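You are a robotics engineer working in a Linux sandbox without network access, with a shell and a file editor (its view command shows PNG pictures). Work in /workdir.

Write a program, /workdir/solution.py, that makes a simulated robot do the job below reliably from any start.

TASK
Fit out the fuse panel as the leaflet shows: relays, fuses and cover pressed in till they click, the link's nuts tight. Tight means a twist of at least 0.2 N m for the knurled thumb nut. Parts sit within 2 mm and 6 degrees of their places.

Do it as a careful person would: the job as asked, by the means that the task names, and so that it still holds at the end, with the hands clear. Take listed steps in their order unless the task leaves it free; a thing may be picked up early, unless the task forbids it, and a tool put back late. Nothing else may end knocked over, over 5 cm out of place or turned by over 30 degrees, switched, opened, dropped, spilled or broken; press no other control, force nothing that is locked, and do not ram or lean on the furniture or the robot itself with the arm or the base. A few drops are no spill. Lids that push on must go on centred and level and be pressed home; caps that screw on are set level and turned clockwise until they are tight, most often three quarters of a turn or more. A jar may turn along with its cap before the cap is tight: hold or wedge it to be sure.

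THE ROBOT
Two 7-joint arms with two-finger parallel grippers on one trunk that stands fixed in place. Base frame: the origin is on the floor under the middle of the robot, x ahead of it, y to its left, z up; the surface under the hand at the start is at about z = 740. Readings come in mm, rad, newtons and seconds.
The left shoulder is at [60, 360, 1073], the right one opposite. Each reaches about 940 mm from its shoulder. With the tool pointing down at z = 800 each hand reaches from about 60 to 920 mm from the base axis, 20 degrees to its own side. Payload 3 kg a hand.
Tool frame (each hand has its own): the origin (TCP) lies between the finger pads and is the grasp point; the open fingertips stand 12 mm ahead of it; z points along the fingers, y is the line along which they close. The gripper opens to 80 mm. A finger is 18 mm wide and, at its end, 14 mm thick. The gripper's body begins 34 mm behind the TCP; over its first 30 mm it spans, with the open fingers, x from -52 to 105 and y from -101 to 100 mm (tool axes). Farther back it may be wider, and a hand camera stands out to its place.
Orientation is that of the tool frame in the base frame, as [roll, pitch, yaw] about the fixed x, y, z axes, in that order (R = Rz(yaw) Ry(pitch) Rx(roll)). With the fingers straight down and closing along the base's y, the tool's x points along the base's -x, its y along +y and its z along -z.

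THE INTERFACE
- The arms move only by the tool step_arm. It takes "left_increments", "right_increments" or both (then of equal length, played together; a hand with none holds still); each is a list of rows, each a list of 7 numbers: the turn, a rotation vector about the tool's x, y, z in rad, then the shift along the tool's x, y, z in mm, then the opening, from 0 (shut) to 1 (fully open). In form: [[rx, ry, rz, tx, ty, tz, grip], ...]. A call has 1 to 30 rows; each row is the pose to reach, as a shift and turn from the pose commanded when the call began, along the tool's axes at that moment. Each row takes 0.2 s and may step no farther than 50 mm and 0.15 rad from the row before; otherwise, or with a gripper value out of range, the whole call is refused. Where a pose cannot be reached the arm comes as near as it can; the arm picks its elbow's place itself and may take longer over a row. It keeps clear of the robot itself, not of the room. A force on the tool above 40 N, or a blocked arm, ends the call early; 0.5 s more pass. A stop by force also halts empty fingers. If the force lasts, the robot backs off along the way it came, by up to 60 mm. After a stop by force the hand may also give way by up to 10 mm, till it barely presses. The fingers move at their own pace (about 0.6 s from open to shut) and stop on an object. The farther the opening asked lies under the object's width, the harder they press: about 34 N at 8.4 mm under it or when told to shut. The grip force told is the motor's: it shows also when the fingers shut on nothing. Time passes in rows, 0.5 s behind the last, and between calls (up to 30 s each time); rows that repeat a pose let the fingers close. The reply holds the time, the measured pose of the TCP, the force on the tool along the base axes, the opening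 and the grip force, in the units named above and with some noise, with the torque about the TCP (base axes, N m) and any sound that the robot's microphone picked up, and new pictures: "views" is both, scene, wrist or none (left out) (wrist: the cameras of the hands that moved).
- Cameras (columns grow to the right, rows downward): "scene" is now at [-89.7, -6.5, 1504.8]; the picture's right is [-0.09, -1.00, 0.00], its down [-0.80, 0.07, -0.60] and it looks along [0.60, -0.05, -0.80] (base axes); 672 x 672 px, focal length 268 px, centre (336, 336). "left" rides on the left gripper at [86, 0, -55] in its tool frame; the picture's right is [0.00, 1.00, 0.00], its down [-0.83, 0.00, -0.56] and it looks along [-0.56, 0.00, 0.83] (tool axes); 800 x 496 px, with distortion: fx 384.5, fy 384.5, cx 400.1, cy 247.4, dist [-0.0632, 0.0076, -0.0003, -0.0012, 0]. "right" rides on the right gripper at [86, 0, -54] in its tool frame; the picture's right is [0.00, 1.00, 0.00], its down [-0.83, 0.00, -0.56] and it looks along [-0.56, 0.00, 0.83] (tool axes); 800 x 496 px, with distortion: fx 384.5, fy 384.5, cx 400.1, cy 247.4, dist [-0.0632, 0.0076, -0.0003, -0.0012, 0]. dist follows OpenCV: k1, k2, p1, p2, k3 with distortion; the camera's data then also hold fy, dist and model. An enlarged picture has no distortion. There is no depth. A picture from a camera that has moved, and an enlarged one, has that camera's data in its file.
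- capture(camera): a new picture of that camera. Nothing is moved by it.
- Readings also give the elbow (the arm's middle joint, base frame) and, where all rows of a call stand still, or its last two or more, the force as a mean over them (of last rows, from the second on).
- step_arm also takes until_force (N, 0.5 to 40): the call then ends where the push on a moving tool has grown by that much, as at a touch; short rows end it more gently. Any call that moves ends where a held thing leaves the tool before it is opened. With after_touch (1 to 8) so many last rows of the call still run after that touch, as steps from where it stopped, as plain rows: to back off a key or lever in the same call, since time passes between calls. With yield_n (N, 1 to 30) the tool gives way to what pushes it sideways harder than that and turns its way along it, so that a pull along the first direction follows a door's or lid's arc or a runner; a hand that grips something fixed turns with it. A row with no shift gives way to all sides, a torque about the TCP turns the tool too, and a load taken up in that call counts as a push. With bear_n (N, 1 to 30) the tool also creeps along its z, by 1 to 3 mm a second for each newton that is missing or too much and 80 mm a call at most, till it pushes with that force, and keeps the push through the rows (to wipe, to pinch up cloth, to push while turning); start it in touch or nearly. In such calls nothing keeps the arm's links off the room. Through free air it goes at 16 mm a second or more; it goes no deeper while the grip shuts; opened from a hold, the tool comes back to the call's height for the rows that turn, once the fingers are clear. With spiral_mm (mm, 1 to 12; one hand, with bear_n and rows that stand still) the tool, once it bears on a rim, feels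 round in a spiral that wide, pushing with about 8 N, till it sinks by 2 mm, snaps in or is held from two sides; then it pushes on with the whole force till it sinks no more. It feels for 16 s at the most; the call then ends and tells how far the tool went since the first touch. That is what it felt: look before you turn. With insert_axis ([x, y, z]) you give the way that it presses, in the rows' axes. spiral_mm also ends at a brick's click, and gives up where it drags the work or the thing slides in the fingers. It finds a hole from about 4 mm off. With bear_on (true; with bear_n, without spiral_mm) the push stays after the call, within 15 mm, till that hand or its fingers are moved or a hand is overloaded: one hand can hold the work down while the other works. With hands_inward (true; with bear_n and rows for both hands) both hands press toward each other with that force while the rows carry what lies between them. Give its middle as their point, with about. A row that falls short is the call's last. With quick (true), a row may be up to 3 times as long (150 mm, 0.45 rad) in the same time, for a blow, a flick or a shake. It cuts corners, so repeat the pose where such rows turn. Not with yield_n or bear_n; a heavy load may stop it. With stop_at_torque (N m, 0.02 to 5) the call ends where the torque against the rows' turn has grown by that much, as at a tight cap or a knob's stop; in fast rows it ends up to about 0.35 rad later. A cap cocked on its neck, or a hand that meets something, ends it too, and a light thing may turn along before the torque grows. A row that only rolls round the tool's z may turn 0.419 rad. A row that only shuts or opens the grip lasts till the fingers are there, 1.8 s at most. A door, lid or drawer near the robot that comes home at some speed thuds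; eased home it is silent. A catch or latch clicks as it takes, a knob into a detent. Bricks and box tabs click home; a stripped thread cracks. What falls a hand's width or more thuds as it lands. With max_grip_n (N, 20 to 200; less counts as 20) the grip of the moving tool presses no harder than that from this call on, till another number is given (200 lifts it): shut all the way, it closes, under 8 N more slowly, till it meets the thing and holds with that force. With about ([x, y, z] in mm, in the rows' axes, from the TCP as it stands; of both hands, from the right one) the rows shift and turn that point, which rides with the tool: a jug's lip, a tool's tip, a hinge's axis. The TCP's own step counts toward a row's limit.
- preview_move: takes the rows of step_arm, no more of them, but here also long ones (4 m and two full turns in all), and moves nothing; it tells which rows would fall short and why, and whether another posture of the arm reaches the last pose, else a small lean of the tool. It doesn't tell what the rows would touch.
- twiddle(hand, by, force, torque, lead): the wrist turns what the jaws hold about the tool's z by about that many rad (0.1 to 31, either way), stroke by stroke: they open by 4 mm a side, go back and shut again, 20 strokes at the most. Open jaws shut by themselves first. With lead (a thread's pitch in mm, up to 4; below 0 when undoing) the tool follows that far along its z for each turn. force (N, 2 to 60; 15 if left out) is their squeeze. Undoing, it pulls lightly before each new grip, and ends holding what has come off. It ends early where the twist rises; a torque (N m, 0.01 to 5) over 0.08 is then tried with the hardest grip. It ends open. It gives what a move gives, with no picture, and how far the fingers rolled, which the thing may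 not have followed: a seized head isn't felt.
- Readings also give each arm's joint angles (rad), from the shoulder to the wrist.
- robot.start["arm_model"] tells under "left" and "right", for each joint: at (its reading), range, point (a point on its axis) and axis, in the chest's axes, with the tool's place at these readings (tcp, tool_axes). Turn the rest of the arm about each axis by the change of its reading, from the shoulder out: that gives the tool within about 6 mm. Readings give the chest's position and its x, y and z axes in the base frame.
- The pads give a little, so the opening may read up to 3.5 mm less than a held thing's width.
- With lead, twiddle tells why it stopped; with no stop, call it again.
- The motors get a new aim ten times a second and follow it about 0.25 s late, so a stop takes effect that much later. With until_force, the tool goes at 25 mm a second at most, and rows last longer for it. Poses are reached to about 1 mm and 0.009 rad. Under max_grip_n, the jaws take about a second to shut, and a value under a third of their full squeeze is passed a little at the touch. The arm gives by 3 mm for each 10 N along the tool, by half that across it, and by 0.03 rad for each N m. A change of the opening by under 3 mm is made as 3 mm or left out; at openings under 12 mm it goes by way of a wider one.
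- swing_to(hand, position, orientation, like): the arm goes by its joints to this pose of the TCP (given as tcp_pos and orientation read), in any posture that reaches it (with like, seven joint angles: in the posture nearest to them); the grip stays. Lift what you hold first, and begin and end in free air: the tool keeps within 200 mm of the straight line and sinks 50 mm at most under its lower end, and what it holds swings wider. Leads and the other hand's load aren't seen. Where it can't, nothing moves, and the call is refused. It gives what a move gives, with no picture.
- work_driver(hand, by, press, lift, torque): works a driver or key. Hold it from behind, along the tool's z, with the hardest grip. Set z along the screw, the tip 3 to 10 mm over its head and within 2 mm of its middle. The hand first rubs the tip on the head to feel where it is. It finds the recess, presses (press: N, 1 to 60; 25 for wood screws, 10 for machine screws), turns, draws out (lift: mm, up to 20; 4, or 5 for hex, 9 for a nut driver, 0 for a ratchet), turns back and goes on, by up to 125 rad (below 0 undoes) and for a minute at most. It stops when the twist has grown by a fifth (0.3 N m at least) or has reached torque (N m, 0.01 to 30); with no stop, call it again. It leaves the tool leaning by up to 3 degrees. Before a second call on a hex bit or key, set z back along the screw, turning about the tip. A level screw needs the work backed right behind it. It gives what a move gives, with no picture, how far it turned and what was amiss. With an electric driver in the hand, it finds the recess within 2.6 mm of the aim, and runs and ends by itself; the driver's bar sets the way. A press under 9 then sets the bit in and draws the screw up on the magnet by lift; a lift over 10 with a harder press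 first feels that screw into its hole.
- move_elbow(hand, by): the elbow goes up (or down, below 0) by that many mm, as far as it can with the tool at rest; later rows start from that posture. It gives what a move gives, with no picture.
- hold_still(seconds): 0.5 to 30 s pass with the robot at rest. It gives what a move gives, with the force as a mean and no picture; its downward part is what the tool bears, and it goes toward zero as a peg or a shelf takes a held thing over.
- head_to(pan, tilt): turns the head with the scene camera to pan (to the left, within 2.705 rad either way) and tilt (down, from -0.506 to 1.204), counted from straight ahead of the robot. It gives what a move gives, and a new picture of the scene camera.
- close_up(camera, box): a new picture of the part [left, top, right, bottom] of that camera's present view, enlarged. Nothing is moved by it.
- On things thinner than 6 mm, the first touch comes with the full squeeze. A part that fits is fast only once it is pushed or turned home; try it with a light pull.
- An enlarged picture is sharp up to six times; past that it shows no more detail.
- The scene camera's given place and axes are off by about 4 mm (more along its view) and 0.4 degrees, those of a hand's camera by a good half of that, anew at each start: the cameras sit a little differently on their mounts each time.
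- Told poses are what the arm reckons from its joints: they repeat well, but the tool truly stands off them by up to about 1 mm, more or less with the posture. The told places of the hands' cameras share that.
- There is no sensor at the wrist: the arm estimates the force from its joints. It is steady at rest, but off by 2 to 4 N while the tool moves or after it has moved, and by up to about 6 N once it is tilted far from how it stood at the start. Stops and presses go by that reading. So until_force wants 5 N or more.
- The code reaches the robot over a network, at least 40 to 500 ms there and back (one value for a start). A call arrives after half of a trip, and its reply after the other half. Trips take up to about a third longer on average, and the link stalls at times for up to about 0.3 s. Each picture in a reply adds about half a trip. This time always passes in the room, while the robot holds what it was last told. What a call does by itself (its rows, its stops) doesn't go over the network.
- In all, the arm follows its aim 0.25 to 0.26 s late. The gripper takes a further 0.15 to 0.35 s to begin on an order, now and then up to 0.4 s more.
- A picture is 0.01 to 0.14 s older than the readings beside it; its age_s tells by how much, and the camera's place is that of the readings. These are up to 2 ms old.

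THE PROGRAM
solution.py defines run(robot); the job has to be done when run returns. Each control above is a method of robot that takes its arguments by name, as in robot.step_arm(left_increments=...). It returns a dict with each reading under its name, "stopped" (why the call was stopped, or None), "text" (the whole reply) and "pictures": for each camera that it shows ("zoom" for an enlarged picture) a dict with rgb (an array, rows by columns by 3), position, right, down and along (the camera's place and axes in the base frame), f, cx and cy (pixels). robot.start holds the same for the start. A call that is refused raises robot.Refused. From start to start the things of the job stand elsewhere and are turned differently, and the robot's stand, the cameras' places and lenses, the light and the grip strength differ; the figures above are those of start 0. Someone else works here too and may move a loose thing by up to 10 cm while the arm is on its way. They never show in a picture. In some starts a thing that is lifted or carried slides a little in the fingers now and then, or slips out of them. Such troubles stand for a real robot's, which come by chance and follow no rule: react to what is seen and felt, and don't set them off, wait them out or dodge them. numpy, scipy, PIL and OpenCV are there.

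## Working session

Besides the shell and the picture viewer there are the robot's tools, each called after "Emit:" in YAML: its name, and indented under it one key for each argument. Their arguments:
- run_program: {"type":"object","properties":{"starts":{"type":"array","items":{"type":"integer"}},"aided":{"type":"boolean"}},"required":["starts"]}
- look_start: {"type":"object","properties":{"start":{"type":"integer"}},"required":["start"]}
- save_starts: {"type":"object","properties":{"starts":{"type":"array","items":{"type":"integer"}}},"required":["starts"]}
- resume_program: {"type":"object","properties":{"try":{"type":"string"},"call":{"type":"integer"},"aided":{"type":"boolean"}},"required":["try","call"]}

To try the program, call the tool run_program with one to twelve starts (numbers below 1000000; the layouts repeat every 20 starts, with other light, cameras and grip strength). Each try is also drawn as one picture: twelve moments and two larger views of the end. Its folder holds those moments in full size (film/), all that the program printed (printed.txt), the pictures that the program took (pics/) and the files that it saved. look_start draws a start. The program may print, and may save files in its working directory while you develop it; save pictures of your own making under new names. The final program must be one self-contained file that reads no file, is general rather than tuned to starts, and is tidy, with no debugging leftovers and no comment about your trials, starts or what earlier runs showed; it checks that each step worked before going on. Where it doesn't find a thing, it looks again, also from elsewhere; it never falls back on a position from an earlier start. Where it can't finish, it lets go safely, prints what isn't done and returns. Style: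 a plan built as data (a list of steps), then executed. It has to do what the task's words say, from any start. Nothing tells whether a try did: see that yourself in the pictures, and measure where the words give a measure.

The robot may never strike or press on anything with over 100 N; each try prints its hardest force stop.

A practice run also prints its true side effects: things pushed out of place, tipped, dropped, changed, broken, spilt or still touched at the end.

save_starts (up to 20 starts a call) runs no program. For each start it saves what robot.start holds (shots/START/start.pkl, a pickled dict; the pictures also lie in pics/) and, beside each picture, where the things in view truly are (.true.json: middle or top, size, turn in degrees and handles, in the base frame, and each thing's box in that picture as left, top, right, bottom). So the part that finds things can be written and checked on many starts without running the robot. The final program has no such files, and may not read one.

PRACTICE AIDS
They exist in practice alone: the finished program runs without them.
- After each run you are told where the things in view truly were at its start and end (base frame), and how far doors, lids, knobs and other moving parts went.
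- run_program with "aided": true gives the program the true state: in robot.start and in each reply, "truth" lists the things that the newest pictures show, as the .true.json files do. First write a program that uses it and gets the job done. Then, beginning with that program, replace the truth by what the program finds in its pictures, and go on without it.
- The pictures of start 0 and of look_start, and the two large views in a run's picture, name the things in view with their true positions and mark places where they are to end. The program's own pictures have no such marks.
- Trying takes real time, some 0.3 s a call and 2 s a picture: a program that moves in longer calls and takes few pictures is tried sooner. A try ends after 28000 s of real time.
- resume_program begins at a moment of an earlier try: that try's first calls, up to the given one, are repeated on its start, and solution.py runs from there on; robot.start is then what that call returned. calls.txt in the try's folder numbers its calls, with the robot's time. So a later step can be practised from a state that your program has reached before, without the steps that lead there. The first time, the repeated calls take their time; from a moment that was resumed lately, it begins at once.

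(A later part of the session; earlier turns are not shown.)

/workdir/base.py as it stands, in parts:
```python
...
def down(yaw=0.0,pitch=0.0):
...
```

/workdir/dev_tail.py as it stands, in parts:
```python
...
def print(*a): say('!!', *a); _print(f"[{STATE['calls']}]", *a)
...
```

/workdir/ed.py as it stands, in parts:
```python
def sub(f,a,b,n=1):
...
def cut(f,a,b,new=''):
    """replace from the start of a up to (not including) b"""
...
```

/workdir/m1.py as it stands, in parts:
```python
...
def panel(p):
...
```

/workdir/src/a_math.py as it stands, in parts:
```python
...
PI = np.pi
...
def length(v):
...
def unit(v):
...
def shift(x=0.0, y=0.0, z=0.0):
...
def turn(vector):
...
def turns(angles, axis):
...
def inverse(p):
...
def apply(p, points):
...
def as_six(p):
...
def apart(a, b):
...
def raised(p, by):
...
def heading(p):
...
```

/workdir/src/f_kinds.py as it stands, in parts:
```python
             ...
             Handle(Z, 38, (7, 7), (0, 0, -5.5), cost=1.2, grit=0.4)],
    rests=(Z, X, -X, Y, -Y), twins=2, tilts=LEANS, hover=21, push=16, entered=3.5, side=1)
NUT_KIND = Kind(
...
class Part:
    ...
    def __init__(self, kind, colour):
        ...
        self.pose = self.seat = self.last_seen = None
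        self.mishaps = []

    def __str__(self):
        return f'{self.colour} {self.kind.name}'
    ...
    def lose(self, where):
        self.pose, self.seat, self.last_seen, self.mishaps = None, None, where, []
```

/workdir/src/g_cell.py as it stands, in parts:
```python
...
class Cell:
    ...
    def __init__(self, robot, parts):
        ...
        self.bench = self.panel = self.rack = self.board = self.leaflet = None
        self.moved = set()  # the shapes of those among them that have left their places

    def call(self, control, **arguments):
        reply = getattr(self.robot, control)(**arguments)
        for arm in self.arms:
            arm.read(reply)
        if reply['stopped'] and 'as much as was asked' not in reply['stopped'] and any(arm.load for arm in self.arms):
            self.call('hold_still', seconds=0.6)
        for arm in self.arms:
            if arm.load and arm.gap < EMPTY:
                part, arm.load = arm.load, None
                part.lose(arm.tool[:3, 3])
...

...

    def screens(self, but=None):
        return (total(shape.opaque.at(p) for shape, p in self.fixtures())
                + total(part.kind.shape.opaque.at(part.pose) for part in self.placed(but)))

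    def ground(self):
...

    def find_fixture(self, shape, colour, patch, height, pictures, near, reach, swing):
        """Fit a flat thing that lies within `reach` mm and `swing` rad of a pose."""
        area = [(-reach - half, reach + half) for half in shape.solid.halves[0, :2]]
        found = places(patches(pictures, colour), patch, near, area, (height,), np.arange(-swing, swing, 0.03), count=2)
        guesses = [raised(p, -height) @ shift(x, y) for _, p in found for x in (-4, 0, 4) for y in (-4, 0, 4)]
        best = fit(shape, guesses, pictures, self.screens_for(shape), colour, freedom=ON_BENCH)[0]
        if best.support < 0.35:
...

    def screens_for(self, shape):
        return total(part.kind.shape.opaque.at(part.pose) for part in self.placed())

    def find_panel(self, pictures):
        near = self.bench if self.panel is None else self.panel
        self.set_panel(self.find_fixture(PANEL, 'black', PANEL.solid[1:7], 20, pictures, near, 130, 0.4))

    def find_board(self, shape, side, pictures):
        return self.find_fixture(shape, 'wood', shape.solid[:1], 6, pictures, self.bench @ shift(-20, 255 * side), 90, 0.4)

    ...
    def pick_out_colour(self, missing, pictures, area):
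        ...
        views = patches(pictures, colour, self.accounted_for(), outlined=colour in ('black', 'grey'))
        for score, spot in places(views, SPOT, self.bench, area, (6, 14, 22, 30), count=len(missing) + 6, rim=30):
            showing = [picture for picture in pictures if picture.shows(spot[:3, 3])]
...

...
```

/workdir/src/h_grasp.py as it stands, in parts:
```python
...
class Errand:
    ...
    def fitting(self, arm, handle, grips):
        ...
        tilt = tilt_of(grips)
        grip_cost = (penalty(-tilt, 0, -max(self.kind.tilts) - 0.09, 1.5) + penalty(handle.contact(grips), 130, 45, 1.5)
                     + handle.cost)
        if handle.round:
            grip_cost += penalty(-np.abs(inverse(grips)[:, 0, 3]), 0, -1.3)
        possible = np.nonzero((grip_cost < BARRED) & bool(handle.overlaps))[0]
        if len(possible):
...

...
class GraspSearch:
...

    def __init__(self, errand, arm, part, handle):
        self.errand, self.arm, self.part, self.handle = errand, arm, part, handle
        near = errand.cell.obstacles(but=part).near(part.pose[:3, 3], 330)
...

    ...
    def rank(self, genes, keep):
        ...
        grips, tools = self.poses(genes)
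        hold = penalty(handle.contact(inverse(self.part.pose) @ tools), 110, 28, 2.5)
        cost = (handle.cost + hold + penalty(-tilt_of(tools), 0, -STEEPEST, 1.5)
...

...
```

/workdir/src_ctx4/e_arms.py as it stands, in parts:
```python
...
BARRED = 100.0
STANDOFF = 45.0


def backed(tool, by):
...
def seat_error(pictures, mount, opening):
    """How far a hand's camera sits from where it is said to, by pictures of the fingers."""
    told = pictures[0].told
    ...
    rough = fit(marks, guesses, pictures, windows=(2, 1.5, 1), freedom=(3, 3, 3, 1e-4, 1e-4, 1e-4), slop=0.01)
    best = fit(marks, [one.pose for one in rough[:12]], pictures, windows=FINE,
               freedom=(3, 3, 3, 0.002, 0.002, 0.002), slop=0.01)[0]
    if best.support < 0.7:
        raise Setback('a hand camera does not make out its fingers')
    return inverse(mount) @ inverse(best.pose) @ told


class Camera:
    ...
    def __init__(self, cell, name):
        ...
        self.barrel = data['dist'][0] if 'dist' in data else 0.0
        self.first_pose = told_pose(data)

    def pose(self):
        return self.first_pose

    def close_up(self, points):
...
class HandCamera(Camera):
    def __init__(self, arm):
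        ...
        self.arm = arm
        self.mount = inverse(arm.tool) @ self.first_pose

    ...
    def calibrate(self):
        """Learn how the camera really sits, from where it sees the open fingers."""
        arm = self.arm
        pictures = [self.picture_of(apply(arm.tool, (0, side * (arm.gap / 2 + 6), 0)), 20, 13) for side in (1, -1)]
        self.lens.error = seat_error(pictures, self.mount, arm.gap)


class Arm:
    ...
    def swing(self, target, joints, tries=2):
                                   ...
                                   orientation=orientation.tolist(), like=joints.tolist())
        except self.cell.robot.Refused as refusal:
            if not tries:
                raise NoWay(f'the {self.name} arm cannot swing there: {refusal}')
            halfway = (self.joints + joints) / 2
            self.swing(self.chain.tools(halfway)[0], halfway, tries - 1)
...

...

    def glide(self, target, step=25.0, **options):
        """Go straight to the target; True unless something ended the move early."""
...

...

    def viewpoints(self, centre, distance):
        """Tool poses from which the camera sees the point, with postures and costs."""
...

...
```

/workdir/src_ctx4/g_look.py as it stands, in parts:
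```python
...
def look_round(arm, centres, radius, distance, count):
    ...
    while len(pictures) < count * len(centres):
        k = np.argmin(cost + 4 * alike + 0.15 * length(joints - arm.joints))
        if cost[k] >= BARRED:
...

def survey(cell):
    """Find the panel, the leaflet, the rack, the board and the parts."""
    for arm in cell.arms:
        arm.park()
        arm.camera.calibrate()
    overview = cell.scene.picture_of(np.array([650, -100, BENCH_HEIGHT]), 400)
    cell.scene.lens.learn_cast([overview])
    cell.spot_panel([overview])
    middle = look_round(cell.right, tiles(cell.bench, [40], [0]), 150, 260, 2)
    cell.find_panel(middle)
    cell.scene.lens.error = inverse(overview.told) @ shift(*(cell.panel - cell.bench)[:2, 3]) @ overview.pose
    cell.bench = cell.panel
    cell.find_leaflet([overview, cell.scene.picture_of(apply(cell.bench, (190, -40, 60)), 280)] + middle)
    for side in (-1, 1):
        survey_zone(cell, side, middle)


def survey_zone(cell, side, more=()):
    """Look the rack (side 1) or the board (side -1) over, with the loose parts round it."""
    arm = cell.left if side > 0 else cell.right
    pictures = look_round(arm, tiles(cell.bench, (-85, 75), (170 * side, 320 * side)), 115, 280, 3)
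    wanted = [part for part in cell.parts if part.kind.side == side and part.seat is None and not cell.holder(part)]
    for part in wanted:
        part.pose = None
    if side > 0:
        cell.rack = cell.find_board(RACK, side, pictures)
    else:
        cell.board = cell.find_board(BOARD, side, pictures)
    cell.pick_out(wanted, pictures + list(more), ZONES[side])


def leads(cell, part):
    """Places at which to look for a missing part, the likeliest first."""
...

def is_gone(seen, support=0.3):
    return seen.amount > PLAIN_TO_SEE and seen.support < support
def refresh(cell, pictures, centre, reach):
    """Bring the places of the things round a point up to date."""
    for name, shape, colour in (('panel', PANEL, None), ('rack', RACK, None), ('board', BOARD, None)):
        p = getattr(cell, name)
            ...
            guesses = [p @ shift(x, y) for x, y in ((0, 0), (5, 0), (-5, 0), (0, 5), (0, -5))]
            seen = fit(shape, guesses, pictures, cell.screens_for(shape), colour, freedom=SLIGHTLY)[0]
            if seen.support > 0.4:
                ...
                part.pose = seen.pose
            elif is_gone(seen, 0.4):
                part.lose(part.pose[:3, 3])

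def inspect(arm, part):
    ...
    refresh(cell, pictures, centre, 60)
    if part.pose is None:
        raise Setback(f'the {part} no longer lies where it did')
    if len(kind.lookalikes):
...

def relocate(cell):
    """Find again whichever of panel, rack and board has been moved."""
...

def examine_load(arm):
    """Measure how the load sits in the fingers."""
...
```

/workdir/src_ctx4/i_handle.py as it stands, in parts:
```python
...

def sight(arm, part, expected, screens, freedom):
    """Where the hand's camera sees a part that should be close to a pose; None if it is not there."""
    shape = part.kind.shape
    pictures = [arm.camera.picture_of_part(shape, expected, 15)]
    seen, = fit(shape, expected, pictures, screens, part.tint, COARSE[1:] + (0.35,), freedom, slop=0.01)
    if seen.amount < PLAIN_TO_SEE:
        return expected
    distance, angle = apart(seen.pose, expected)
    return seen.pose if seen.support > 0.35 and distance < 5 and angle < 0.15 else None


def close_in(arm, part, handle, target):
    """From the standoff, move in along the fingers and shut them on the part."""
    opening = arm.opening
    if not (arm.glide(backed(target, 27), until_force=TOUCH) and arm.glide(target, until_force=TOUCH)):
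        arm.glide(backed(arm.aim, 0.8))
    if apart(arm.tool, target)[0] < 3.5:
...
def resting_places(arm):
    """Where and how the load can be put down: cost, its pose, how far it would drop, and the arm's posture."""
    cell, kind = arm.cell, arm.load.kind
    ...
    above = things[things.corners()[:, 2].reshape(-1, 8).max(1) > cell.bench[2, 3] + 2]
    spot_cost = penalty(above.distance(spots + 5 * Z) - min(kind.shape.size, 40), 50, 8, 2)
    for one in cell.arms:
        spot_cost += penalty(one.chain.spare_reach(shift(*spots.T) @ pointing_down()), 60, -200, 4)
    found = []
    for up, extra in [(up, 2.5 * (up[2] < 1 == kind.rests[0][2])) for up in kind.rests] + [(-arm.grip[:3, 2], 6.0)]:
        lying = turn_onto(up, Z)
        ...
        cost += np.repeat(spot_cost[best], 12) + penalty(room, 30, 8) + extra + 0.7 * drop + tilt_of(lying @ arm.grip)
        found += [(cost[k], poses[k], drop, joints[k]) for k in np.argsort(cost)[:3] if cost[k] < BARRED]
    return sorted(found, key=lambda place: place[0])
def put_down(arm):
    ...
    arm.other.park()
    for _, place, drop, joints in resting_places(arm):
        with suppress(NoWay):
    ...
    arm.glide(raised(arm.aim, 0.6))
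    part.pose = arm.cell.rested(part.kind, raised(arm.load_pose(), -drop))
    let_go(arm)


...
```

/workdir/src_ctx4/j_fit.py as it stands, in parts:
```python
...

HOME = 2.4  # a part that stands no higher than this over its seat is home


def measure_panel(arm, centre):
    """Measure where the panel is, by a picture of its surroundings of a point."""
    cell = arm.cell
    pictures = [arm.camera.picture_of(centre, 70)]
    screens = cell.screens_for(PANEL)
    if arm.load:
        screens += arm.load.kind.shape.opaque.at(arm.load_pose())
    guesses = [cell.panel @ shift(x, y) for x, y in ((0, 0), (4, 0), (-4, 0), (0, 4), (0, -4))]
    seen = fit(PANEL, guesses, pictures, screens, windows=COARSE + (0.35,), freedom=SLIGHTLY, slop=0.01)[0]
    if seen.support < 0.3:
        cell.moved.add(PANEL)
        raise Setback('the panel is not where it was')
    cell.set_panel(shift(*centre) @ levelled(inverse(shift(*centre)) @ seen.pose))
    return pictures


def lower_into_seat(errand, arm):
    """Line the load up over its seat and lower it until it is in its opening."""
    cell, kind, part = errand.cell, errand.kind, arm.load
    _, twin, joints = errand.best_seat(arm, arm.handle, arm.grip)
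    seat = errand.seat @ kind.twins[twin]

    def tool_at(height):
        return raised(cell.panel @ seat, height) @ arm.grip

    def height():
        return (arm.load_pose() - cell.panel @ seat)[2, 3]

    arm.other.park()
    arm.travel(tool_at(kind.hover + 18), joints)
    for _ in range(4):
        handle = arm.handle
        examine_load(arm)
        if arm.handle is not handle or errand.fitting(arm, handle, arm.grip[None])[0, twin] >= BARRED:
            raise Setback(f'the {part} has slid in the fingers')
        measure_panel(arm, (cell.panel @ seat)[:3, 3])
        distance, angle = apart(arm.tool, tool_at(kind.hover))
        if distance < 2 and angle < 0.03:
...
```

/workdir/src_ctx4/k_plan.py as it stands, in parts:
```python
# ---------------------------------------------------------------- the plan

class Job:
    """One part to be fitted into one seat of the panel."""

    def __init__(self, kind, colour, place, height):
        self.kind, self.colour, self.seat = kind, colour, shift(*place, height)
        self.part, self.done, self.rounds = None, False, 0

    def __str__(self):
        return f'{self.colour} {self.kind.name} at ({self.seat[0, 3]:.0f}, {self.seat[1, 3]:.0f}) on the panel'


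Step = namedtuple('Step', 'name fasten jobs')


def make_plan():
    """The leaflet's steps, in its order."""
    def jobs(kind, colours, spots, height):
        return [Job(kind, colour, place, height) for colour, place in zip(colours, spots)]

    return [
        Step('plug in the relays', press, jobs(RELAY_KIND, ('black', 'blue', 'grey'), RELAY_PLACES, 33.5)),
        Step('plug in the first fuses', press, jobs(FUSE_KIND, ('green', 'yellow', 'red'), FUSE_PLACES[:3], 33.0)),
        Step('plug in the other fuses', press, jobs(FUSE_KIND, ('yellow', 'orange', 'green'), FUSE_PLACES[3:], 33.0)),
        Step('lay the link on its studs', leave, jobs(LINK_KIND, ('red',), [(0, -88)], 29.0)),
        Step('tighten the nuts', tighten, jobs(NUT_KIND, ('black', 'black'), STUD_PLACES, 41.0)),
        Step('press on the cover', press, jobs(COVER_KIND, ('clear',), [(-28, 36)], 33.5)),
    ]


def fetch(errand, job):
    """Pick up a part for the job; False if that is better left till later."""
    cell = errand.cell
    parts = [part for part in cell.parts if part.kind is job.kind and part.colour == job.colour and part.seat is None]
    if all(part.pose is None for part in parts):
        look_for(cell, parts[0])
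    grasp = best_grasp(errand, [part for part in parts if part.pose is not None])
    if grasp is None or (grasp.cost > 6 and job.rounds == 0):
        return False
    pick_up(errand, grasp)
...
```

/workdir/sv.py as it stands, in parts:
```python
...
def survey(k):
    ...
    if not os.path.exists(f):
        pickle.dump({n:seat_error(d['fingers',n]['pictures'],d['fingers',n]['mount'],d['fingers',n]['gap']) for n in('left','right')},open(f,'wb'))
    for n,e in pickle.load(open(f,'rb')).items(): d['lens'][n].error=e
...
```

```bash
cd /workdir && python3 - <<'E'
from ed import *
# ---- arms
sub('src/e_arms.py','''    best = fit(marks, [one.pose for one in rough[:12]], pictures, windows=FINE,
               freedom=(3, 3, 3, 0.002, 0.002, 0.002), slop=0.01)[0]
    if best.support < 0.7:
        raise Setback('a hand camera does not make out its fingers')
    return inverse(mount) @ inverse(best.pose) @ told
''','''    best = fit(marks, [one.pose for one in rough[:12]], pictures, windows=FINE,
               freedom=(3, 3, 3, 0.002, 0.002, 0.002), slop=0.01)[0]
    return best.support, inverse(mount) @ inverse(best.pose) @ told
''')
sub('src/e_arms.py','"""How far a hand\'s camera sits from where it is said to, by pictures of the fingers."""','"""By pictures of the fingers: how well they are seen, and how far the camera sits from where it is said to."""')
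sub('src/e_arms.py','''        arm = self.arm
        pictures = [self.picture_of(apply(arm.tool, (0, side * (arm.gap / 2 + 6), 0)), 20, 13) for side in (1, -1)]
        self.lens.error = seat_error(pictures, self.mount, arm.gap)
''','''        arm, best = self.arm, 0.5
        for yaw in (0, 0.8, -0.8):
            arm.travel(arm.parking @ turn(yaw * Z))
            self.lens.error, known = np.eye(4), self.lens.error
            pictures = [self.picture_of(apply(arm.tool, (0, side * (arm.gap / 2 + 6), 0)), 20, 13) for side in (1, -1)]
            support, error = seat_error(pictures, self.mount, arm.gap)
            best, self.lens.error = (support, error) if support > best else (best, known)
            if best > 0.7:
                return
''')
sub('src/e_arms.py','''        self.first_pose = told_pose(data)

    def pose(self):
        return self.first_pose
''','''        self.last_told = told_pose(data)

    def pose(self):
        return self.last_told
''')
sub('src/e_arms.py','inverse(arm.tool) @ self.first_pose','inverse(arm.tool) @ self.last_told')
sub('src/e_arms.py','''        except self.cell.robot.Refused as refusal:
            if not tries:
                raise NoWay(f'the {self.name} arm cannot swing there: {refusal}')
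''','''        except NoWay:
            if not tries:
                raise
''')
cut('src/e_arms.py','    def glide(self','    def viewpoints(','''    def rows_to(self, target, step, angle_step=0.1):
        distance, angle = apart(self.aim, target)
        count = int(np.clip(np.ceil(max(distance / step, angle / angle_step)), 1, 30))
        return np.arange(1, count + 1)[:, None] / count * as_six(inverse(self.aim) @ target)

    def glide(self, target, step=25.0, **options):
        """Go straight to the target; True unless something ended the move early."""
        return not self.play(self.rows_to(target, step), **options)['stopped']

    def set_fingers(self, opening):
        self.opening = float(np.clip(opening, SHUT, WIDE))
        self.play([np.zeros(6)])

    def rub(self, sixes, force, **options):
        """Run rows while pushing straight down with this force."""
        self.play(sixes, bear_n=force, insert_axis=(-self.tool[2, :3]).tolist(), **options)

    def bear(self, force):
        """Push straight down, giving way sideways; beyond what the arm regulates, the rest comes from its springiness."""
        self.rub(np.zeros((7, 6)), min(force, MOST_BORNE), yield_n=2)
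        if force > MOST_BORNE:
            self.play([np.r_[-self.tool[2, :3] * (force - MOST_BORNE) / STIFFNESS, 0, 0, 0]] * 3)

    def wiggle(self, force, radius):
        """Go round in a small level circle while pushing down."""
        across, angles = unit(np.cross(self.tool[2, :3], Y)), np.linspace(0, 3 * PI, 15)[:, None]
        ring = radius * (np.cos(angles) * across + np.sin(angles) * np.cross(across, self.tool[2, :3]))
        self.rub(np.r_[np.c_[ring, 0 * ring], np.zeros((1, 6))], force)

''')
sub('src/e_arms.py','STANDOFF = 45.0\n','STANDOFF = 45.0\nMOST_BORNE, STIFFNESS = 30.0, 2.2  # N, and N for each mm\n')
# ---- cell
sub('src/g_cell.py','''        reply = getattr(self.robot, control)(**arguments)
        for arm in self.arms:
            arm.read(reply)
''','''        """Use a control, take in the readings, and notice a click or a part that has left a hand."""
        try:
            reply = getattr(self.robot, control)(**arguments)
        except self.robot.Refused as refusal:
            raise NoWay(f'{control} was refused: {refusal}')
        self.clicked |= 'snap' in reply['text']
        for arm in self.arms:
            arm.read(reply)
''')
sub('src/g_cell.py','''            if arm.load and arm.gap < EMPTY:
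''','''            if arm.load and arm.gap < EMPTY and not arm.other.opening < EMPTY < arm.other.gap:
''')
sub('src/g_cell.py','''        self.moved = set()  # the shapes of those among them that have left their places
''','''        self.moved = set()  # the shapes of those among them that have left their places
        self.clicked = False
''')
sub('src/g_cell.py','(6, 14, 22, 30), count','(6, 14, 22, 32, 46), count')
sub('src/g_cell.py','''    def find_fixture(self, shape, colour, patch, height, pictures, near, reach, swing):
        """Fit a flat thing that lies within `reach` mm and `swing` rad of a pose."""
        area = [(-reach - half, reach + half) for half in shape.solid.halves[0, :2]]
        found = places(patches(pictures, colour), patch, near, area, (height,), np.arange(-swing, swing, 0.03), count=2)
''','''    def find_fixture(self, shape, colour, patch, height, pictures, near):
        """Fit a flat thing that lies within a hand's width of a pose."""
        area = [(-130 - half, 130 + half) for half in shape.solid.halves[0, :2]]
        found = places(patches(pictures, colour), patch, near, area, (height,), np.arange(-0.45, 0.46, 0.03), count=2)
''')
sub('src/g_cell.py','pictures, near, 130, 0.4))','pictures, near))')
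sub('src/g_cell.py','self.bench @ shift(-20, 255 * side), 90, 0.4)','self.bench @ shift(-20, 255 * side))')
sub('src/g_cell.py','self.screens_for(shape)','self.parts_in_view()')
sub('src/g_cell.py','''    def screens_for(self, shape):
        return total(part.kind.shape.opaque.at(part.pose) for part in self.placed())

''','')
sub('src/g_cell.py','''    def screens(self, but=None):
        return (total(shape.opaque.at(p) for shape, p in self.fixtures())
                + total(part.kind.shape.opaque.at(part.pose) for part in self.placed(but)))
''','''    def parts_in_view(self, but=None):
        return total(part.kind.shape.opaque.at(part.pose) for part in self.placed(but))

    def screens(self, but=None):
        """What may hide a part from a camera."""
        return total(shape.opaque.at(p) for shape, p in self.fixtures()) + self.parts_in_view(but)

    def lost(self):
        return [part for part in self.parts if part.pose is None and not self.holder(part)]
''')
# ---- kinds
sub('src/f_kinds.py',"tilts=LEANS, hover=21, push=16, entered=3.5","tilts=LEANS, hover=21, push=16, entered=7.5")
sub('src/f_kinds.py','''        self.mishaps = []

''','''        self.mishaps = []  # tool poses from which it was not picked up
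        self.sought = False
        self.drags = 0

''')
sub('src/f_kinds.py','self.pose, self.seat, self.last_seen, self.mishaps = None, None, where, []','self.pose, self.seat, self.last_seen, self.mishaps, self.sought = None, None, where, [], False')
# ---- looking
sub('src/g_look.py','cost + 4 * alike + 0.15 * length(joints - arm.joints))','cost + 4 * alike + 0.15 * length(joints - arm.joints) + 0.3 * DICE.random(len(cost)))')
cut('src/g_look.py','def survey(cell):','def survey_zone(','''def survey(cell):
    """Find the panel, the leaflet, the rack, the board and the parts; if that fails, look again with the head turned."""
    for pan in (None, -0.35, 0.1, -0.15):
        try:
            if pan is not None:
                cell.scene.last_told = told_pose(cell.call('head_to', pan=pan, tilt=0.9)['pictures']['scene'])
            return survey_once(cell)
        except Setback as setback:
            print(f'Looking the bench over: {setback}')
    raise Setback('the workplace is not made out')


def survey_once(cell):
    for arm in cell.arms:
        arm.camera.calibrate()
    cell.panel = cell.rack = cell.board = cell.leaflet = None
    cell.scene.lens = Lens()
    overview = cell.scene.picture_of(np.array([650, -100, BENCH_HEIGHT]), 400)
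    cell.scene.lens.learn_cast([overview])
    cell.spot_panel([overview])
    middle = look_round(cell.right, tiles(cell.bench, [40], [0]), 150, 260, 2)
    cell.find_panel(middle)
    cell.scene.lens.error = inverse(overview.told) @ shift(*(cell.panel - cell.bench)[:2, 3]) @ overview.pose
    cell.bench = cell.panel
    cell.find_leaflet([overview, cell.scene.picture_of(apply(cell.bench, (190, -40, 60)), 280)] + middle)
    for side in (-1, 1):
        survey_zone(cell, side, middle)


''')
sub('src/g_look.py','''    for part in wanted:
        part.pose = None
''','''    for part in wanted:
        part.lose(None)
''')
cut('src/g_look.py','def leads(','def is_gone(','''def leads(cell, part, thorough):
    """Places at which to look for a missing part, the likeliest first."""
    if part.last_seen is not None:
        yield part.last_seen
    if part.tint:
        for arm in cell.arms:
            arm.park()
        pictures = [cell.scene.picture_of(centre, 215) for centre in tiles(cell.bench, [0], (-290, 0, 290))]
        views = patches(pictures, part.colour, cell.accounted_for(), outlined=part.colour in ('black', 'grey'))
        for score, spot in places(views, SPOT, cell.bench, WORK_AREA, (6, 20), count=3, rim=30):
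            if score > 0.15:
                yield spot[:3, 3]
    if thorough:
        spots = tiles(cell.bench, (-130, 70), part.kind.side * np.array([130, 320, -50, -260]))
        yield from spots if part.last_seen is None else sorted(spots, key=lambda spot: length(spot - part.last_seen))


def look_for(cell, part, thorough):
    """Search the bench for a part whose place is not known."""
    part.sought = True
    for spot in leads(cell, part, thorough):
        x, y, _ = apply(inverse(cell.bench), spot)
        area = [(max(low, middle - 150), min(high, middle + 150)) for middle, (low, high) in zip((x, y), WORK_AREA)]
        with suppress(NoWay):
            pictures = look_round(nearer_arm(cell, spot), tiles(cell.bench, [x], [y]), 120, 220, 3)
            refresh(cell, pictures, apply(cell.bench, (x, y, 0)), 150)
            if not cell.moved:
                cell.pick_out(cell.lost(), pictures, area)
        relocate(cell)
        if part.pose is not None:
            return


''')
sub('src/g_look.py',"    for name, shape, colour in (('panel', PANEL, None), ('rack', RACK, None), ('board', BOARD, None)):","    for name, shape in (('panel', PANEL), ('rack', RACK), ('board', BOARD)):")
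sub('src/g_look.py','cell.screens_for(shape), colour, freedom=SLIGHTLY','cell.parts_in_view(), freedom=SLIGHTLY')
sub('src/g_look.py','''            elif is_gone(seen, 0.4):
''','''            elif is_gone(seen, 0.33):
''')
cut('src/g_look.py','''    if part.pose is None:
        raise Setback(f'the {part} no longer''','def relocate(','''    if cell.moved or part.pose is None:
        raise Setback(f'the {part} or its surroundings have been moved')
    screens = cell.screens(but=part)
    seen = fit(kind.shape, part.pose, pictures, screens, part.tint, windows=COARSE[2:])[0]
    if part.tint:
        other = fit(kind.shape, part.pose @ kind.lookalikes, pictures, screens, part.tint, windows=COARSE[2:])[0]
        if max(seen.support, other.support) < 0.62:
            other = recognise(kind, part.tint, part.pose[:3, 3], pictures, screens, cell.ground())
        if other.evidence > 1.1 * seen.evidence + 2:
            seen, part.pose = other, other.pose
    if is_gone(seen, 0.38):
        part.lose(centre)
        raise Setback(f'the {part} no longer lies as it did')


''')
cut('src/g_look.py','def examine_load(',None,'''def likeliest(fits, expected):
    """The fit that is best borne out, allowing for how far each is from what was expected."""
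    return max(fits, key=lambda one: one.support - np.minimum(apart(one.pose, expected), (6, 0.2)) @ (0.008, 0.8))


def slid_to(part, expected, tool, pictures):
    """The fit of a part that lies flat between the pads, along which it may have slid."""
    shape = part.kind.shape
    flat = dict(colour=part.tint, freedom=(8, 0.2, 8, 0.01, 0.4, 0.01), axes=tool[:3, :3], slop=0.01)
    slides = [shift(x, 0, z) @ turn(a * Y) for x in (0, -4, 4) for z in (0, -4, 4, 8) for a in (0, -0.2, 0.2)]
    rough = fit(shape, tool @ slides @ inverse(tool) @ expected, pictures, windows=COARSE[1:], **flat)
    line_of_sight = unit(expected[:3, 3] - pictures[0].pose[:3, 3])
    guesses = [shift(*(depth * line_of_sight)) @ p for p in [expected] + [one.pose for one in distinct(rough, 3)]
               for depth in (0, -1.3, 1.3, -2.6, 2.6)]
    return likeliest(fit(shape, guesses, pictures, windows=FINE[2:], **flat), expected)


def examine_load(arm):
    """Measure how the load sits in the fingers."""
    part, shape = arm.load, arm.load.kind.shape
    pictures = [arm.camera.picture_of_part(shape, arm.load_pose())]
    tool = arm.camera.tool_in(pictures[0])
    square = arm.handle is not None and abs(arm.gap + 1 - arm.handle.width) < 2.5
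    seen = slid_to(part, tool @ inverse(arm.handle.squared(arm.grip)), tool, pictures) if square else None
    if not square or seen.support < 0.42:
        fits = fit(shape, shaken(arm.load_pose(), 4, 150), pictures, colour=part.tint, windows=(6, 5) + COARSE)
        seen = fit(shape, [p for one in distinct(fits, 4) for p in [one.pose] + shaken(one.pose, 2, 10)], pictures,
                   colour=part.tint)[0]
        arm.handle = None
        if seen.support < 0.42:
            return
    before, arm.grip = arm.grip, inverse(seen.pose) @ tool
    if part.kind is NUT_KIND:
        arm.grip = turn(heading(before @ inverse(arm.grip)) * Z) @ arm.grip
    arm.handle = arm.handle or next((one for one in part.kind.handles if one.holds(arm.grip, arm.gap)), None)
''')
# ---- grips
sub('src/h_grasp.py','''        grip_cost = (penalty(-tilt, 0, -max(self.kind.tilts) - 0.09, 1.5) + penalty(handle.contact(grips), 130, 45, 1.5)
                     + handle.cost)
        if handle.round:
            grip_cost += penalty(-np.abs(inverse(grips)[:, 0, 3]), 0, -1.3)
''','''        grip_cost = (penalty(-tilt, 0, -max(self.kind.tilts) - 0.25, 3) + penalty(handle.contact(grips), 140, 10, 3)
                     + handle.cost)
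        if handle.round:
            grip_cost += penalty(-np.abs(inverse(grips)[:, 0, 3]), 0, -6, 8)
''')
sub('src/h_grasp.py','''    def __init__(self, errand, arm, part, handle):
        self.errand''','''    def __init__(self, errand, arm, part, handle):
        self.errand''')
sub('src/h_grasp.py','self.part.pose) @ tools), 110, 28, 2.5)','self.part.pose) @ tools), 130, 28, 2.5)')
# ---- handling
cut('src/i_handle.py','def sight(','def close_in(','''def sight(arm, part, expected, screens, freedom):
    """Where the hand's camera sees a part that should be close to a pose; None if it is not there."""
    shape = part.kind.shape
    pictures = [arm.camera.picture_of_part(shape, expected, 15)]
    steps = [np.zeros(3)] + [way * axis for axis in np.eye(3)[np.array(freedom[:3]) > 1] for way in (3.5, -3.5)]
    fits = fit(shape, [shift(*step) @ expected for step in steps], pictures, screens, part.tint, COARSE[2:], freedom,
               slop=0.01)
    fits += fit(shape, [expected] + [one.pose for one in fits], pictures, screens, part.tint, FINE[1:], freedom, slop=0.01)
    seen = likeliest(fits, expected)
    if seen.amount < PLAIN_TO_SEE:
        return expected
    distance, angle = apart(seen.pose, expected)
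    return seen.pose if seen.support > 0.35 and distance < 7 and angle < 0.15 else None


''')
sub('src/i_handle.py','''    spot_cost = penalty(above.distance(spots + 5 * Z) - min(kind.shape.size, 40), 50, 8, 2)
''','''    spot_cost = penalty(above.distance(spots + 5 * Z) - min(kind.shape.size, 40), 50, 8, 2)
    for part in cell.lost():
        if part.last_seen is not None:
            spot_cost += 5 * ramp(length((spots - part.last_seen)[:, :2]), 120, 60)
''')
sub('src/i_handle.py','''    """Where and how the load can be put down: cost, its pose, how far it would drop, and the arm's posture."""''','''    """Where and how the load can be put down: cost, its pose, whether it will stay so, and the arm's posture."""''')
sub('src/i_handle.py','''        found += [(cost[k], poses[k], drop, joints[k]) for''','''        steady = drop < 1 and extra < 6 and arm.handle is not None
        found += [(cost[k], poses[k], steady, joints[k]) for''')
sub('src/i_handle.py','for _, place, drop, joints in resting_places(arm):','for _, place, steady, joints in resting_places(arm):')
sub('src/i_handle.py','''    part.pose = arm.cell.rested(part.kind, raised(arm.load_pose(), -drop))
    let_go(arm)
''','''    part.pose = arm.cell.rested(part.kind, arm.load_pose())
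    let_go(arm)
    if not steady:
        part.lose(part.pose[:3, 3])
''')
open('/workdir/src/i_handle.py','a').write('''def fingertips_on(top, yaws):
    """Tool poses that set the shut fingertips, or their lower edge, on a point; and what their lean costs."""
    ways = list(itertools.product(yaws, LEANS))
    tools = [top @ pointing_down(yaw, tilt) @ shift(-8 * np.sign(tilt), 0, -FINGERTIP) for yaw, tilt in ways]
    return np.array(tools), 3 * np.abs([tilt for _, tilt in ways])


def handiest(cell, tools, costs):
    """The arm and the tool pose that do best, counting these costs as well."""
    totals = np.array([arm.postures(tools)[1] + costs for arm in cell.arms])
    if totals.min() >= BARRED:
        raise NoWay('neither hand gets there')
    which, k = np.unravel_index(totals.argmin(), totals.shape)
    return cell.arms[which], tools[k]


def slides(cell, part):
    """Level moves that take a part to where there is room for the fingers, the best first, each as five stages."""
    shape, centre = part.kind.shape, part.pose[:3, 3]
    foot = part.solid().corners()[:, 2].min()
    things = cell.obstacles(but=part).near(centre, 150 + shape.size)
    things = things[things.corners()[:, 2].reshape(-1, 8).max(1) > foot + 3]
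    moves = DICE.uniform(-1, 1, (1500, 3)) * (50, 50, 1.2) * DICE.random((1500, 1)) ** 0.5
    stages = np.stack([shift(*(centre + share * moves * (1, 1, 0)).T) @ turns(share * moves[:, 2], Z) @ shift(*-centre)
                       for share in np.linspace(0.2, 1, 5)], axis=1)
    ends = stages[:, -1] @ part.pose
    low, high = shape.solid.corners().min(0), shape.solid.corners().max(0)
    rooms = [np.full(len(moves), 50.0)]
    for handle in part.kind.handles:
        if abs((part.pose @ handle.frame)[2, 1]) < 0.5:
            needed = Boxes(shift(*(low + high) / 2), (high - low) / 2 + 19 * np.abs(handle.frame[:3, 1]))
            rooms.append(handle.cost + 0.3 * (6 - needed.gaps(things, ends, far=6)[:, 0]))
    least = min(1.5, part.solid().gaps(things).min() - 0.5)
    way = shape.solid.gaps(things, (stages @ part.pose).reshape(-1, 4, 4), far=4).reshape(len(moves), -1).min(1)
    ground = cell.ground().grown((-10, -10, 0))
    afloat = ground.distance(ends[:, :3, 3]) - ground.distance(centre)
    reach = np.max([arm.chain.spare_reach(shift(*ends[:, :3, 3].T) @ pointing_down()) for arm in cell.arms], axis=0)
    cost = (np.min(rooms, axis=0) + 0.015 * length(moves[:, :2]) + 0.3 * np.abs(moves[:, 2]) + BARRED * (way < least)
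            + 2 * ramp(afloat, 0, 4) + 2 * ramp(reach, 40, -60) + BARRED * (length(moves * (1, 1, 20)) < 6))
    return [stages[k] for k in np.argsort(cost)[:6] if cost[k] < BARRED]


def drag(cell, part):
    """Press on a part that cannot be gripped where it lies, and slide it to where it can."""
    part.drags += 1
    inspect(nearer_arm(cell, part.pose[:3, 3]), part)
    body = part.kind.body
    up = np.argmax(np.abs(part.pose[2, :3]))
    top = shift(*apply(part.pose, np.eye(3)[up] * body * np.sign(part.pose[2, up])))
    tools, lean = fingertips_on(top, heading(part.pose @ pose(np.roll(np.eye(3), up + 1, axis=0))) + np.arange(8) * PI / 4)
    things = lowered(cell.obstacles(but=part).near(top[:3, 3], 330))
    for stages in slides(cell, part):
        path = np.r_[np.eye(4)[None], stages][:, None] @ tools
        room = hand_boxes(SHUT).gaps(things, path.reshape(-1, 4, 4), far=4).min(1).reshape(len(path), -1).min(0)
        with suppress(NoWay):
            arm, tool = handiest(cell, tools, lean + penalty(room, 4, 0.5, 2))
            arm.other.park()
            arm.set_fingers(SHUT)
            arm.travel(raised(tool, 35))
            break
    else:
        raise NoWay(f'there is no way to slide the {part}')
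    arm.glide(raised(tool, -2), until_force=5)
    arm.bear(6)
    arm.rub(arm.rows_to(stages[-1] @ arm.aim, 3, 0.06), 6)
    arm.bear(1)
    arm.glide(raised(arm.tool, STANDOFF))
    part.lose(apply(stages[-1], part.pose[:3, 3]))


''')
# ---- fitting
cut('src/j_fit.py','HOME = 2.4',None,'''HOME = 2.4  # a part that stands no higher than this over its seat is home


def measure_panel(arm, centre):
    """Measure where the panel is, by a picture of its surroundings of a point."""
    cell = arm.cell
    pictures = [arm.camera.picture_of(centre, 70)]
    screens = cell.parts_in_view()
    if arm.load:
        screens += arm.load.kind.shape.opaque.at(arm.load_pose())
    guesses = [cell.panel @ shift(x, y) for x, y in ((0, 0), (4, 0), (-4, 0), (0, 4), (0, -4))]
    seen = fit(PANEL, guesses, pictures, screens, windows=COARSE + (0.35,), freedom=SLIGHTLY, slop=0.01)[0]
    if seen.support < 0.3:
        cell.moved.add(PANEL)
        raise Setback('the panel is not where it was')
    cell.set_panel(shift(*centre) @ levelled(inverse(shift(*centre)) @ seen.pose))


def line_up(errand, arm):
    """Bring the load to just above its seat; returns the seat's pose."""
    cell, kind, part = errand.cell, errand.kind, arm.load
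    _, twin, joints = errand.best_seat(arm, arm.handle, arm.grip)
    seat = errand.seat @ kind.twins[twin]
    arm.other.park()
    arm.travel(raised(cell.panel @ seat, kind.hover + 18) @ arm.grip, joints)
    for _ in range(4):
        handle = arm.handle
        examine_load(arm)
        if arm.handle is not handle or errand.fitting(arm, handle, arm.grip[None])[0, twin] >= BARRED:
            raise Setback(f'the {part} has slid in the fingers')
        measure_panel(arm, (cell.panel @ seat)[:3, 3])
        target = raised(cell.panel @ seat, kind.hover) @ arm.grip
        distance, angle = apart(arm.tool, target)
        if distance < 2.5 and angle < 0.05:
            break
        arm.glide(target, until_force=TOUCH)
    return cell.panel @ seat


def insert(errand, arm, fasten):
    """Lower the load into its seat, feeling for the opening if need be, and fasten it; True if that was felt or heard."""
    kind, part, seat = errand.kind, arm.load, line_up(errand, arm)

    def height():
        return (arm.load_pose() - seat)[2, 3]

    errand.cell.clicked = False
    arm.glide(raised(seat, kind.hover - 3) @ arm.grip, until_force=TOUCH)
    arm.glide(raised(seat, -2) @ arm.grip, step=4, until_force=TOUCH)
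    for radius in (0, 1.0, 1.8):
        if radius:
            arm.bear(max(3, 0.6 * kind.push))
            arm.wiggle(max(3, 0.6 * kind.push), radius)
        arm.bear(kind.push)
        if errand.cell.clicked or height() < kind.entered:
            fast = fasten(arm)
            if fast or arm.load is None or height() < HOME:
                return fast
    arm.bear(1)
    arm.glide(raised(seat, kind.hover + 18) @ arm.grip)
    raise Setback(f'the {part} does not go in')


def press(arm):
    """Push down, harder and harder, until there is a click; True if there is."""
    for force in (23, 30, 35):
        if not arm.cell.clicked:
            arm.bear(force)
    arm.bear(1)
    return arm.cell.clicked


def settle(arm):
    """For a part that only has to lie in its place."""
    arm.bear(4)
    arm.bear(1)
    return True


def tighten(arm):
    """Run a nut down until it is tight; True if it is. From a grip that is off its axis, only start it."""
    if arm.load and (tilt_of(arm.grip) > 0.06 or length(np.cross(arm.grip[:3, 3], arm.grip[:3, 2])) > 1.4):
        nut = shift(*arm.load_pose()[:3, 3])
        start = np.array([as_six(inverse(arm.tool) @ nut @ turn(-0.12 * k * Z) @ inverse(nut) @ arm.tool) for k in range(1, 9)])
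        arm.rub(start, 3)
        arm.bear(1)
        arm.load = None
        return False
    arm.load = None
    for torque in (0.3, 0.3, 0.3, 0.3, 0.26, 0.23):
        reply = arm.cell.call('twiddle', hand=arm.name, by=25, force=15, torque=torque, lead=1.0)
        if 'torque asked for' in (reply['stopped'] or ''):
            return True
    return False


def return_to(cell, part, height):
    """Come back to a part that stands in its seat: open fingers round a nut, else shut ones on top. Returns the arm."""
    kind, place = part.kind, raised(part.pose, height)
    if kind is NUT_KIND:
        handle = kind.handles[0]
        opening, tools, costs = handle.width + 10, place @ kind.twins @ handle.from_above([0])[0], 0
    else:
        opening, (tools, costs) = SHUT, fingertips_on(place @ shift(z=kind.body[2]), (PI / 2, -PI / 2))
    arm, tool = handiest(cell, tools, costs)
    arm.other.park()
    arm.set_fingers(opening)
    arm.travel(raised(tool, 40))
    before = cell.panel
    measure_panel(arm, place[:3, 3])
    tool = cell.panel @ inverse(before) @ tool
    arm.glide(raised(tool, 15), until_force=TOUCH)
    arm.glide(raised(tool, -3 * (opening == SHUT)), until_force=TOUCH)
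    cell.clicked = False
    return arm


def height_over_seat(arm, part):
    """By pictures: how far a fitted part stands over its seat; None if it is not in it."""
    cell, shape = arm.cell, part.kind.shape
    measure_panel(arm, part.pose[:3, 3])
    pictures = [arm.camera.picture_of_part(shape, raised(part.pose, 4), 12)]
    for slop in (0.2, 0.5):
        seen = fit(shape, [raised(part.pose, z) for z in (0, 2.5, 5, 7.5, 10)], pictures, cell.screens(but=part), part.tint,
                   COARSE[3:], (0.05, 0.05, 6, 0.01, 0.01, 0.01), slop=slop)[0]
        if seen.support > 0.35:
            return (seen.pose - part.pose)[2, 3]
        if len(pictures) == 1:
            pictures = look_round(arm, [part.pose[:3, 3]], shape.size + 45, 180, 2)
            refresh(cell, pictures, part.pose[:3, 3], 20)
    return None


''')
open('/workdir/src/k_plan.py','w').write('''# ---------------------------------------------------------------- the plan

class Job:
    """One part to be fitted into one seat of the panel."""

    def __init__(self, kind, colour, place, height):
        self.kind, self.colour, self.seat = kind, colour, shift(*place, height)
        self.part = None  # the part that stands in the seat
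        self.height = 0.0  # how far over home it was last seen
        self.fast = False  # whether it has clicked, or was felt to be tight
        self.returns = 0  # how often a hand has come back to it
        self.done = False

    def __str__(self):
        return f'{self.colour} {self.kind.name} at ({self.seat[0, 3]:.0f}, {self.seat[1, 3]:.0f}) on the panel'

    def take(self, cell, part):
        self.part, part.seat = part, self.seat
        cell.set_panel(cell.panel)

    def give_up(self):
        """The part has to be taken out and fitted anew."""
        self.part.lose(self.part.pose[:3, 3])
        self.part = None


Step = namedtuple('Step', 'name fasten jobs')


def make_plan():
    """The leaflet's steps, in its order."""
    def jobs(kind, colours, spots, height):
        return [Job(kind, colour, place, height) for colour, place in zip(colours, spots)]

    return [
        Step('plug in the relays', press, jobs(RELAY_KIND, ('black', 'blue', 'grey'), RELAY_PLACES, 33.5)),
        Step('plug in the first fuses', press, jobs(FUSE_KIND, ('green', 'yellow', 'red'), FUSE_PLACES[:3], 33.0)),
        Step('plug in the other fuses', press, jobs(FUSE_KIND, ('yellow', 'orange', 'green'), FUSE_PLACES[3:], 33.0)),
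        Step('lay the link on its studs', settle, jobs(LINK_KIND, ('red',), [(0, -88)], 29.0)),
        Step('tighten the nuts', tighten, jobs(NUT_KIND, ('black', 'black'), STUD_PLACES, 41.0)),
        Step('press on the cover', press, jobs(COVER_KIND, ('clear',), [(-28, 36)], 33.5)),
    ]


def fetch(errand, job, patient):
    """Pick up a part for the job, or make room for that; if patient, False where there is no easy way yet."""
    cell = errand.cell
    parts = [part for part in cell.parts if part.kind is job.kind and part.colour == job.colour and part.seat is None]
    if all(part.pose is None for part in parts):
        look_for(cell, parts[0], thorough=True)
    parts = [part for part in parts if part.pose is not None]
    if not parts:
        raise Setback('the part is not to be found')
    parts = [part for part in parts if PANEL.solid[:1].grown((0, 0, 80)).at(cell.panel).distance(part.pose[:3, 3]) < 0] or parts
    for part in parts:
        offsets = inverse(errand.seats) @ part.pose
        if not job.returns and np.any((length(offsets[:, :2, 3]) < 2.5) & (offsets[:, 2, 3] < 10) & (offsets[:, 2, 2] > 0.99)
                                      & (offsets[:, 0, 0] > 0.95)):
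            job.height, job.fast = offsets[0, 2, 3], False
            job.take(cell, part)
            return True
    grasp = best_grasp(errand, parts)
    if patient and (grasp is None or grasp.cost > 6):
        return False
    part = min(parts, key=lambda part: part.drags) if grasp is None else grasp.part
    if grasp is None or (grasp.cost > 9 and not part.drags):
        drag(cell, part)
    else:
        pick_up(errand, grasp)
    return True


def check(arm, job):
    """Take the hand away, and see whether the part is home."""
    let_go(arm)
    height = height_over_seat(arm, job.part)
    if height is None:
        job.give_up()
        raise Setback('the part is not in its seat')
    job.height = height
    job.done = height < HOME and (job.fast or (job.returns > 0 and job.kind is not NUT_KIND))


def advance(cell, job, fasten, patient):
    """Do the next thing that a job needs; False if it is better left till later."""
    relocate(cell)
    errand = Errand(cell, job.kind, job.seat)
    arm = next((arm for arm in cell.arms if arm.load), None)
    unsought = [part for part in cell.lost() if not part.sought]
    if arm and (arm.load.kind, arm.load.colour) != (job.kind, job.colour):
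        put_down(arm)
    elif arm:
        part = arm.load
        if move_on(errand, arm):
            job.fast, job.returns, job.height = insert(errand, arm, fasten), 0, 0.0
            job.take(cell, part)
            check(arm, job)
    elif job.part and job.returns < 3:
        job.returns += 1
        arm = return_to(cell, job.part, job.height)
        job.fast |= fasten(arm)
        check(arm, job)
    elif job.part:
        job.give_up()
        raise Setback('the part does not go home')
    elif unsought:
        look_for(cell, unsought[0], thorough=False)
    else:
        return fetch(errand, job, patient)
    return True


def work_on(cell, job, fasten, patient):
    """One round of work on a job."""
    setbacks = 0
    for _ in range(20):
        try:
            if job.done or setbacks > 4 or not advance(cell, job, fasten, patient):
                return
        except Setback as setback:
            print(f'{job}: {setback}')
            setbacks += 1


def carry_out(cell, step):
    """Work through a step's jobs, the easy ones first; True if all are done."""
    for patient in (True, False, False):
        for job in step.jobs:
            work_on(cell, job, step.fasten, patient)
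    return all(job.done for job in step.jobs)


def stand_down(cell):
    """Put down whatever is held, and take the hands out of the way."""
    for arm in cell.arms:
        if arm.load:
            with suppress(Setback):
                put_down(arm)
        if arm.load:
            with suppress(Setback):
                arm.glide(raised(arm.aim, cell.bench[2, 3] - arm.aim[2, 3]), until_force=6)
                let_go(arm)
    for arm in cell.arms:
        with suppress(Setback):
            arm.park()


def run(robot):
    plan = make_plan()
    cell = Cell(robot, [Part(job.kind, job.colour) for step in plan for job in step.jobs])
    try:
        survey(cell)
        for step in plan:
            if not carry_out(cell, step):
                break
    except Setback as setback:
        print(f'Stopped: {setback}')
    finally:
        stand_down(cell)
    undone = [f'Not done: {step.name}: {job}' for step in plan for job in step.jobs if not job.done]
    print('\\n'.join(undone) or 'The panel is fitted out.')
''')
sub('sv.py',"d['fingers',n]['gap']) for n in","d['fingers',n]['gap'])[1] for n in")
E
tail -30 src/i_handle.py | head -3; grep -n "^def fingertips_on" -B4 src/i_handle.py; python3 - <<'E'
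exec(open('/workdir/sv.py').read())
for t in (0.3,-0.3):
    T,_=fingertips_on(np.eye(4),[0]);print([ (apply(x,[(8.8,0,12),(-8.8,0,12)]).round(1).tolist()) for x in T[:3]]);break
for up in range(3): print(up,np.roll(np.eye(3),up+1,axis=0)[:,0])
E
```

```text
def drag(cell, part):
176-    put_down(arm)
177-    return False
178-
179-
180:def fingertips_on(top, yaws):
[[[-8.8, 0.0, -0.0], [8.8, 0.0, 0.0]], [[-0.8, 0.0, 0.2], [16.3, 0.0, -4.2]], [[-16.3, 0.0, -4.2], [0.8, 0.0, 0.2]]]
0 [0. 1. 0.]
1 [0. 0. 1.]
2 [1. 0. 0.]
```

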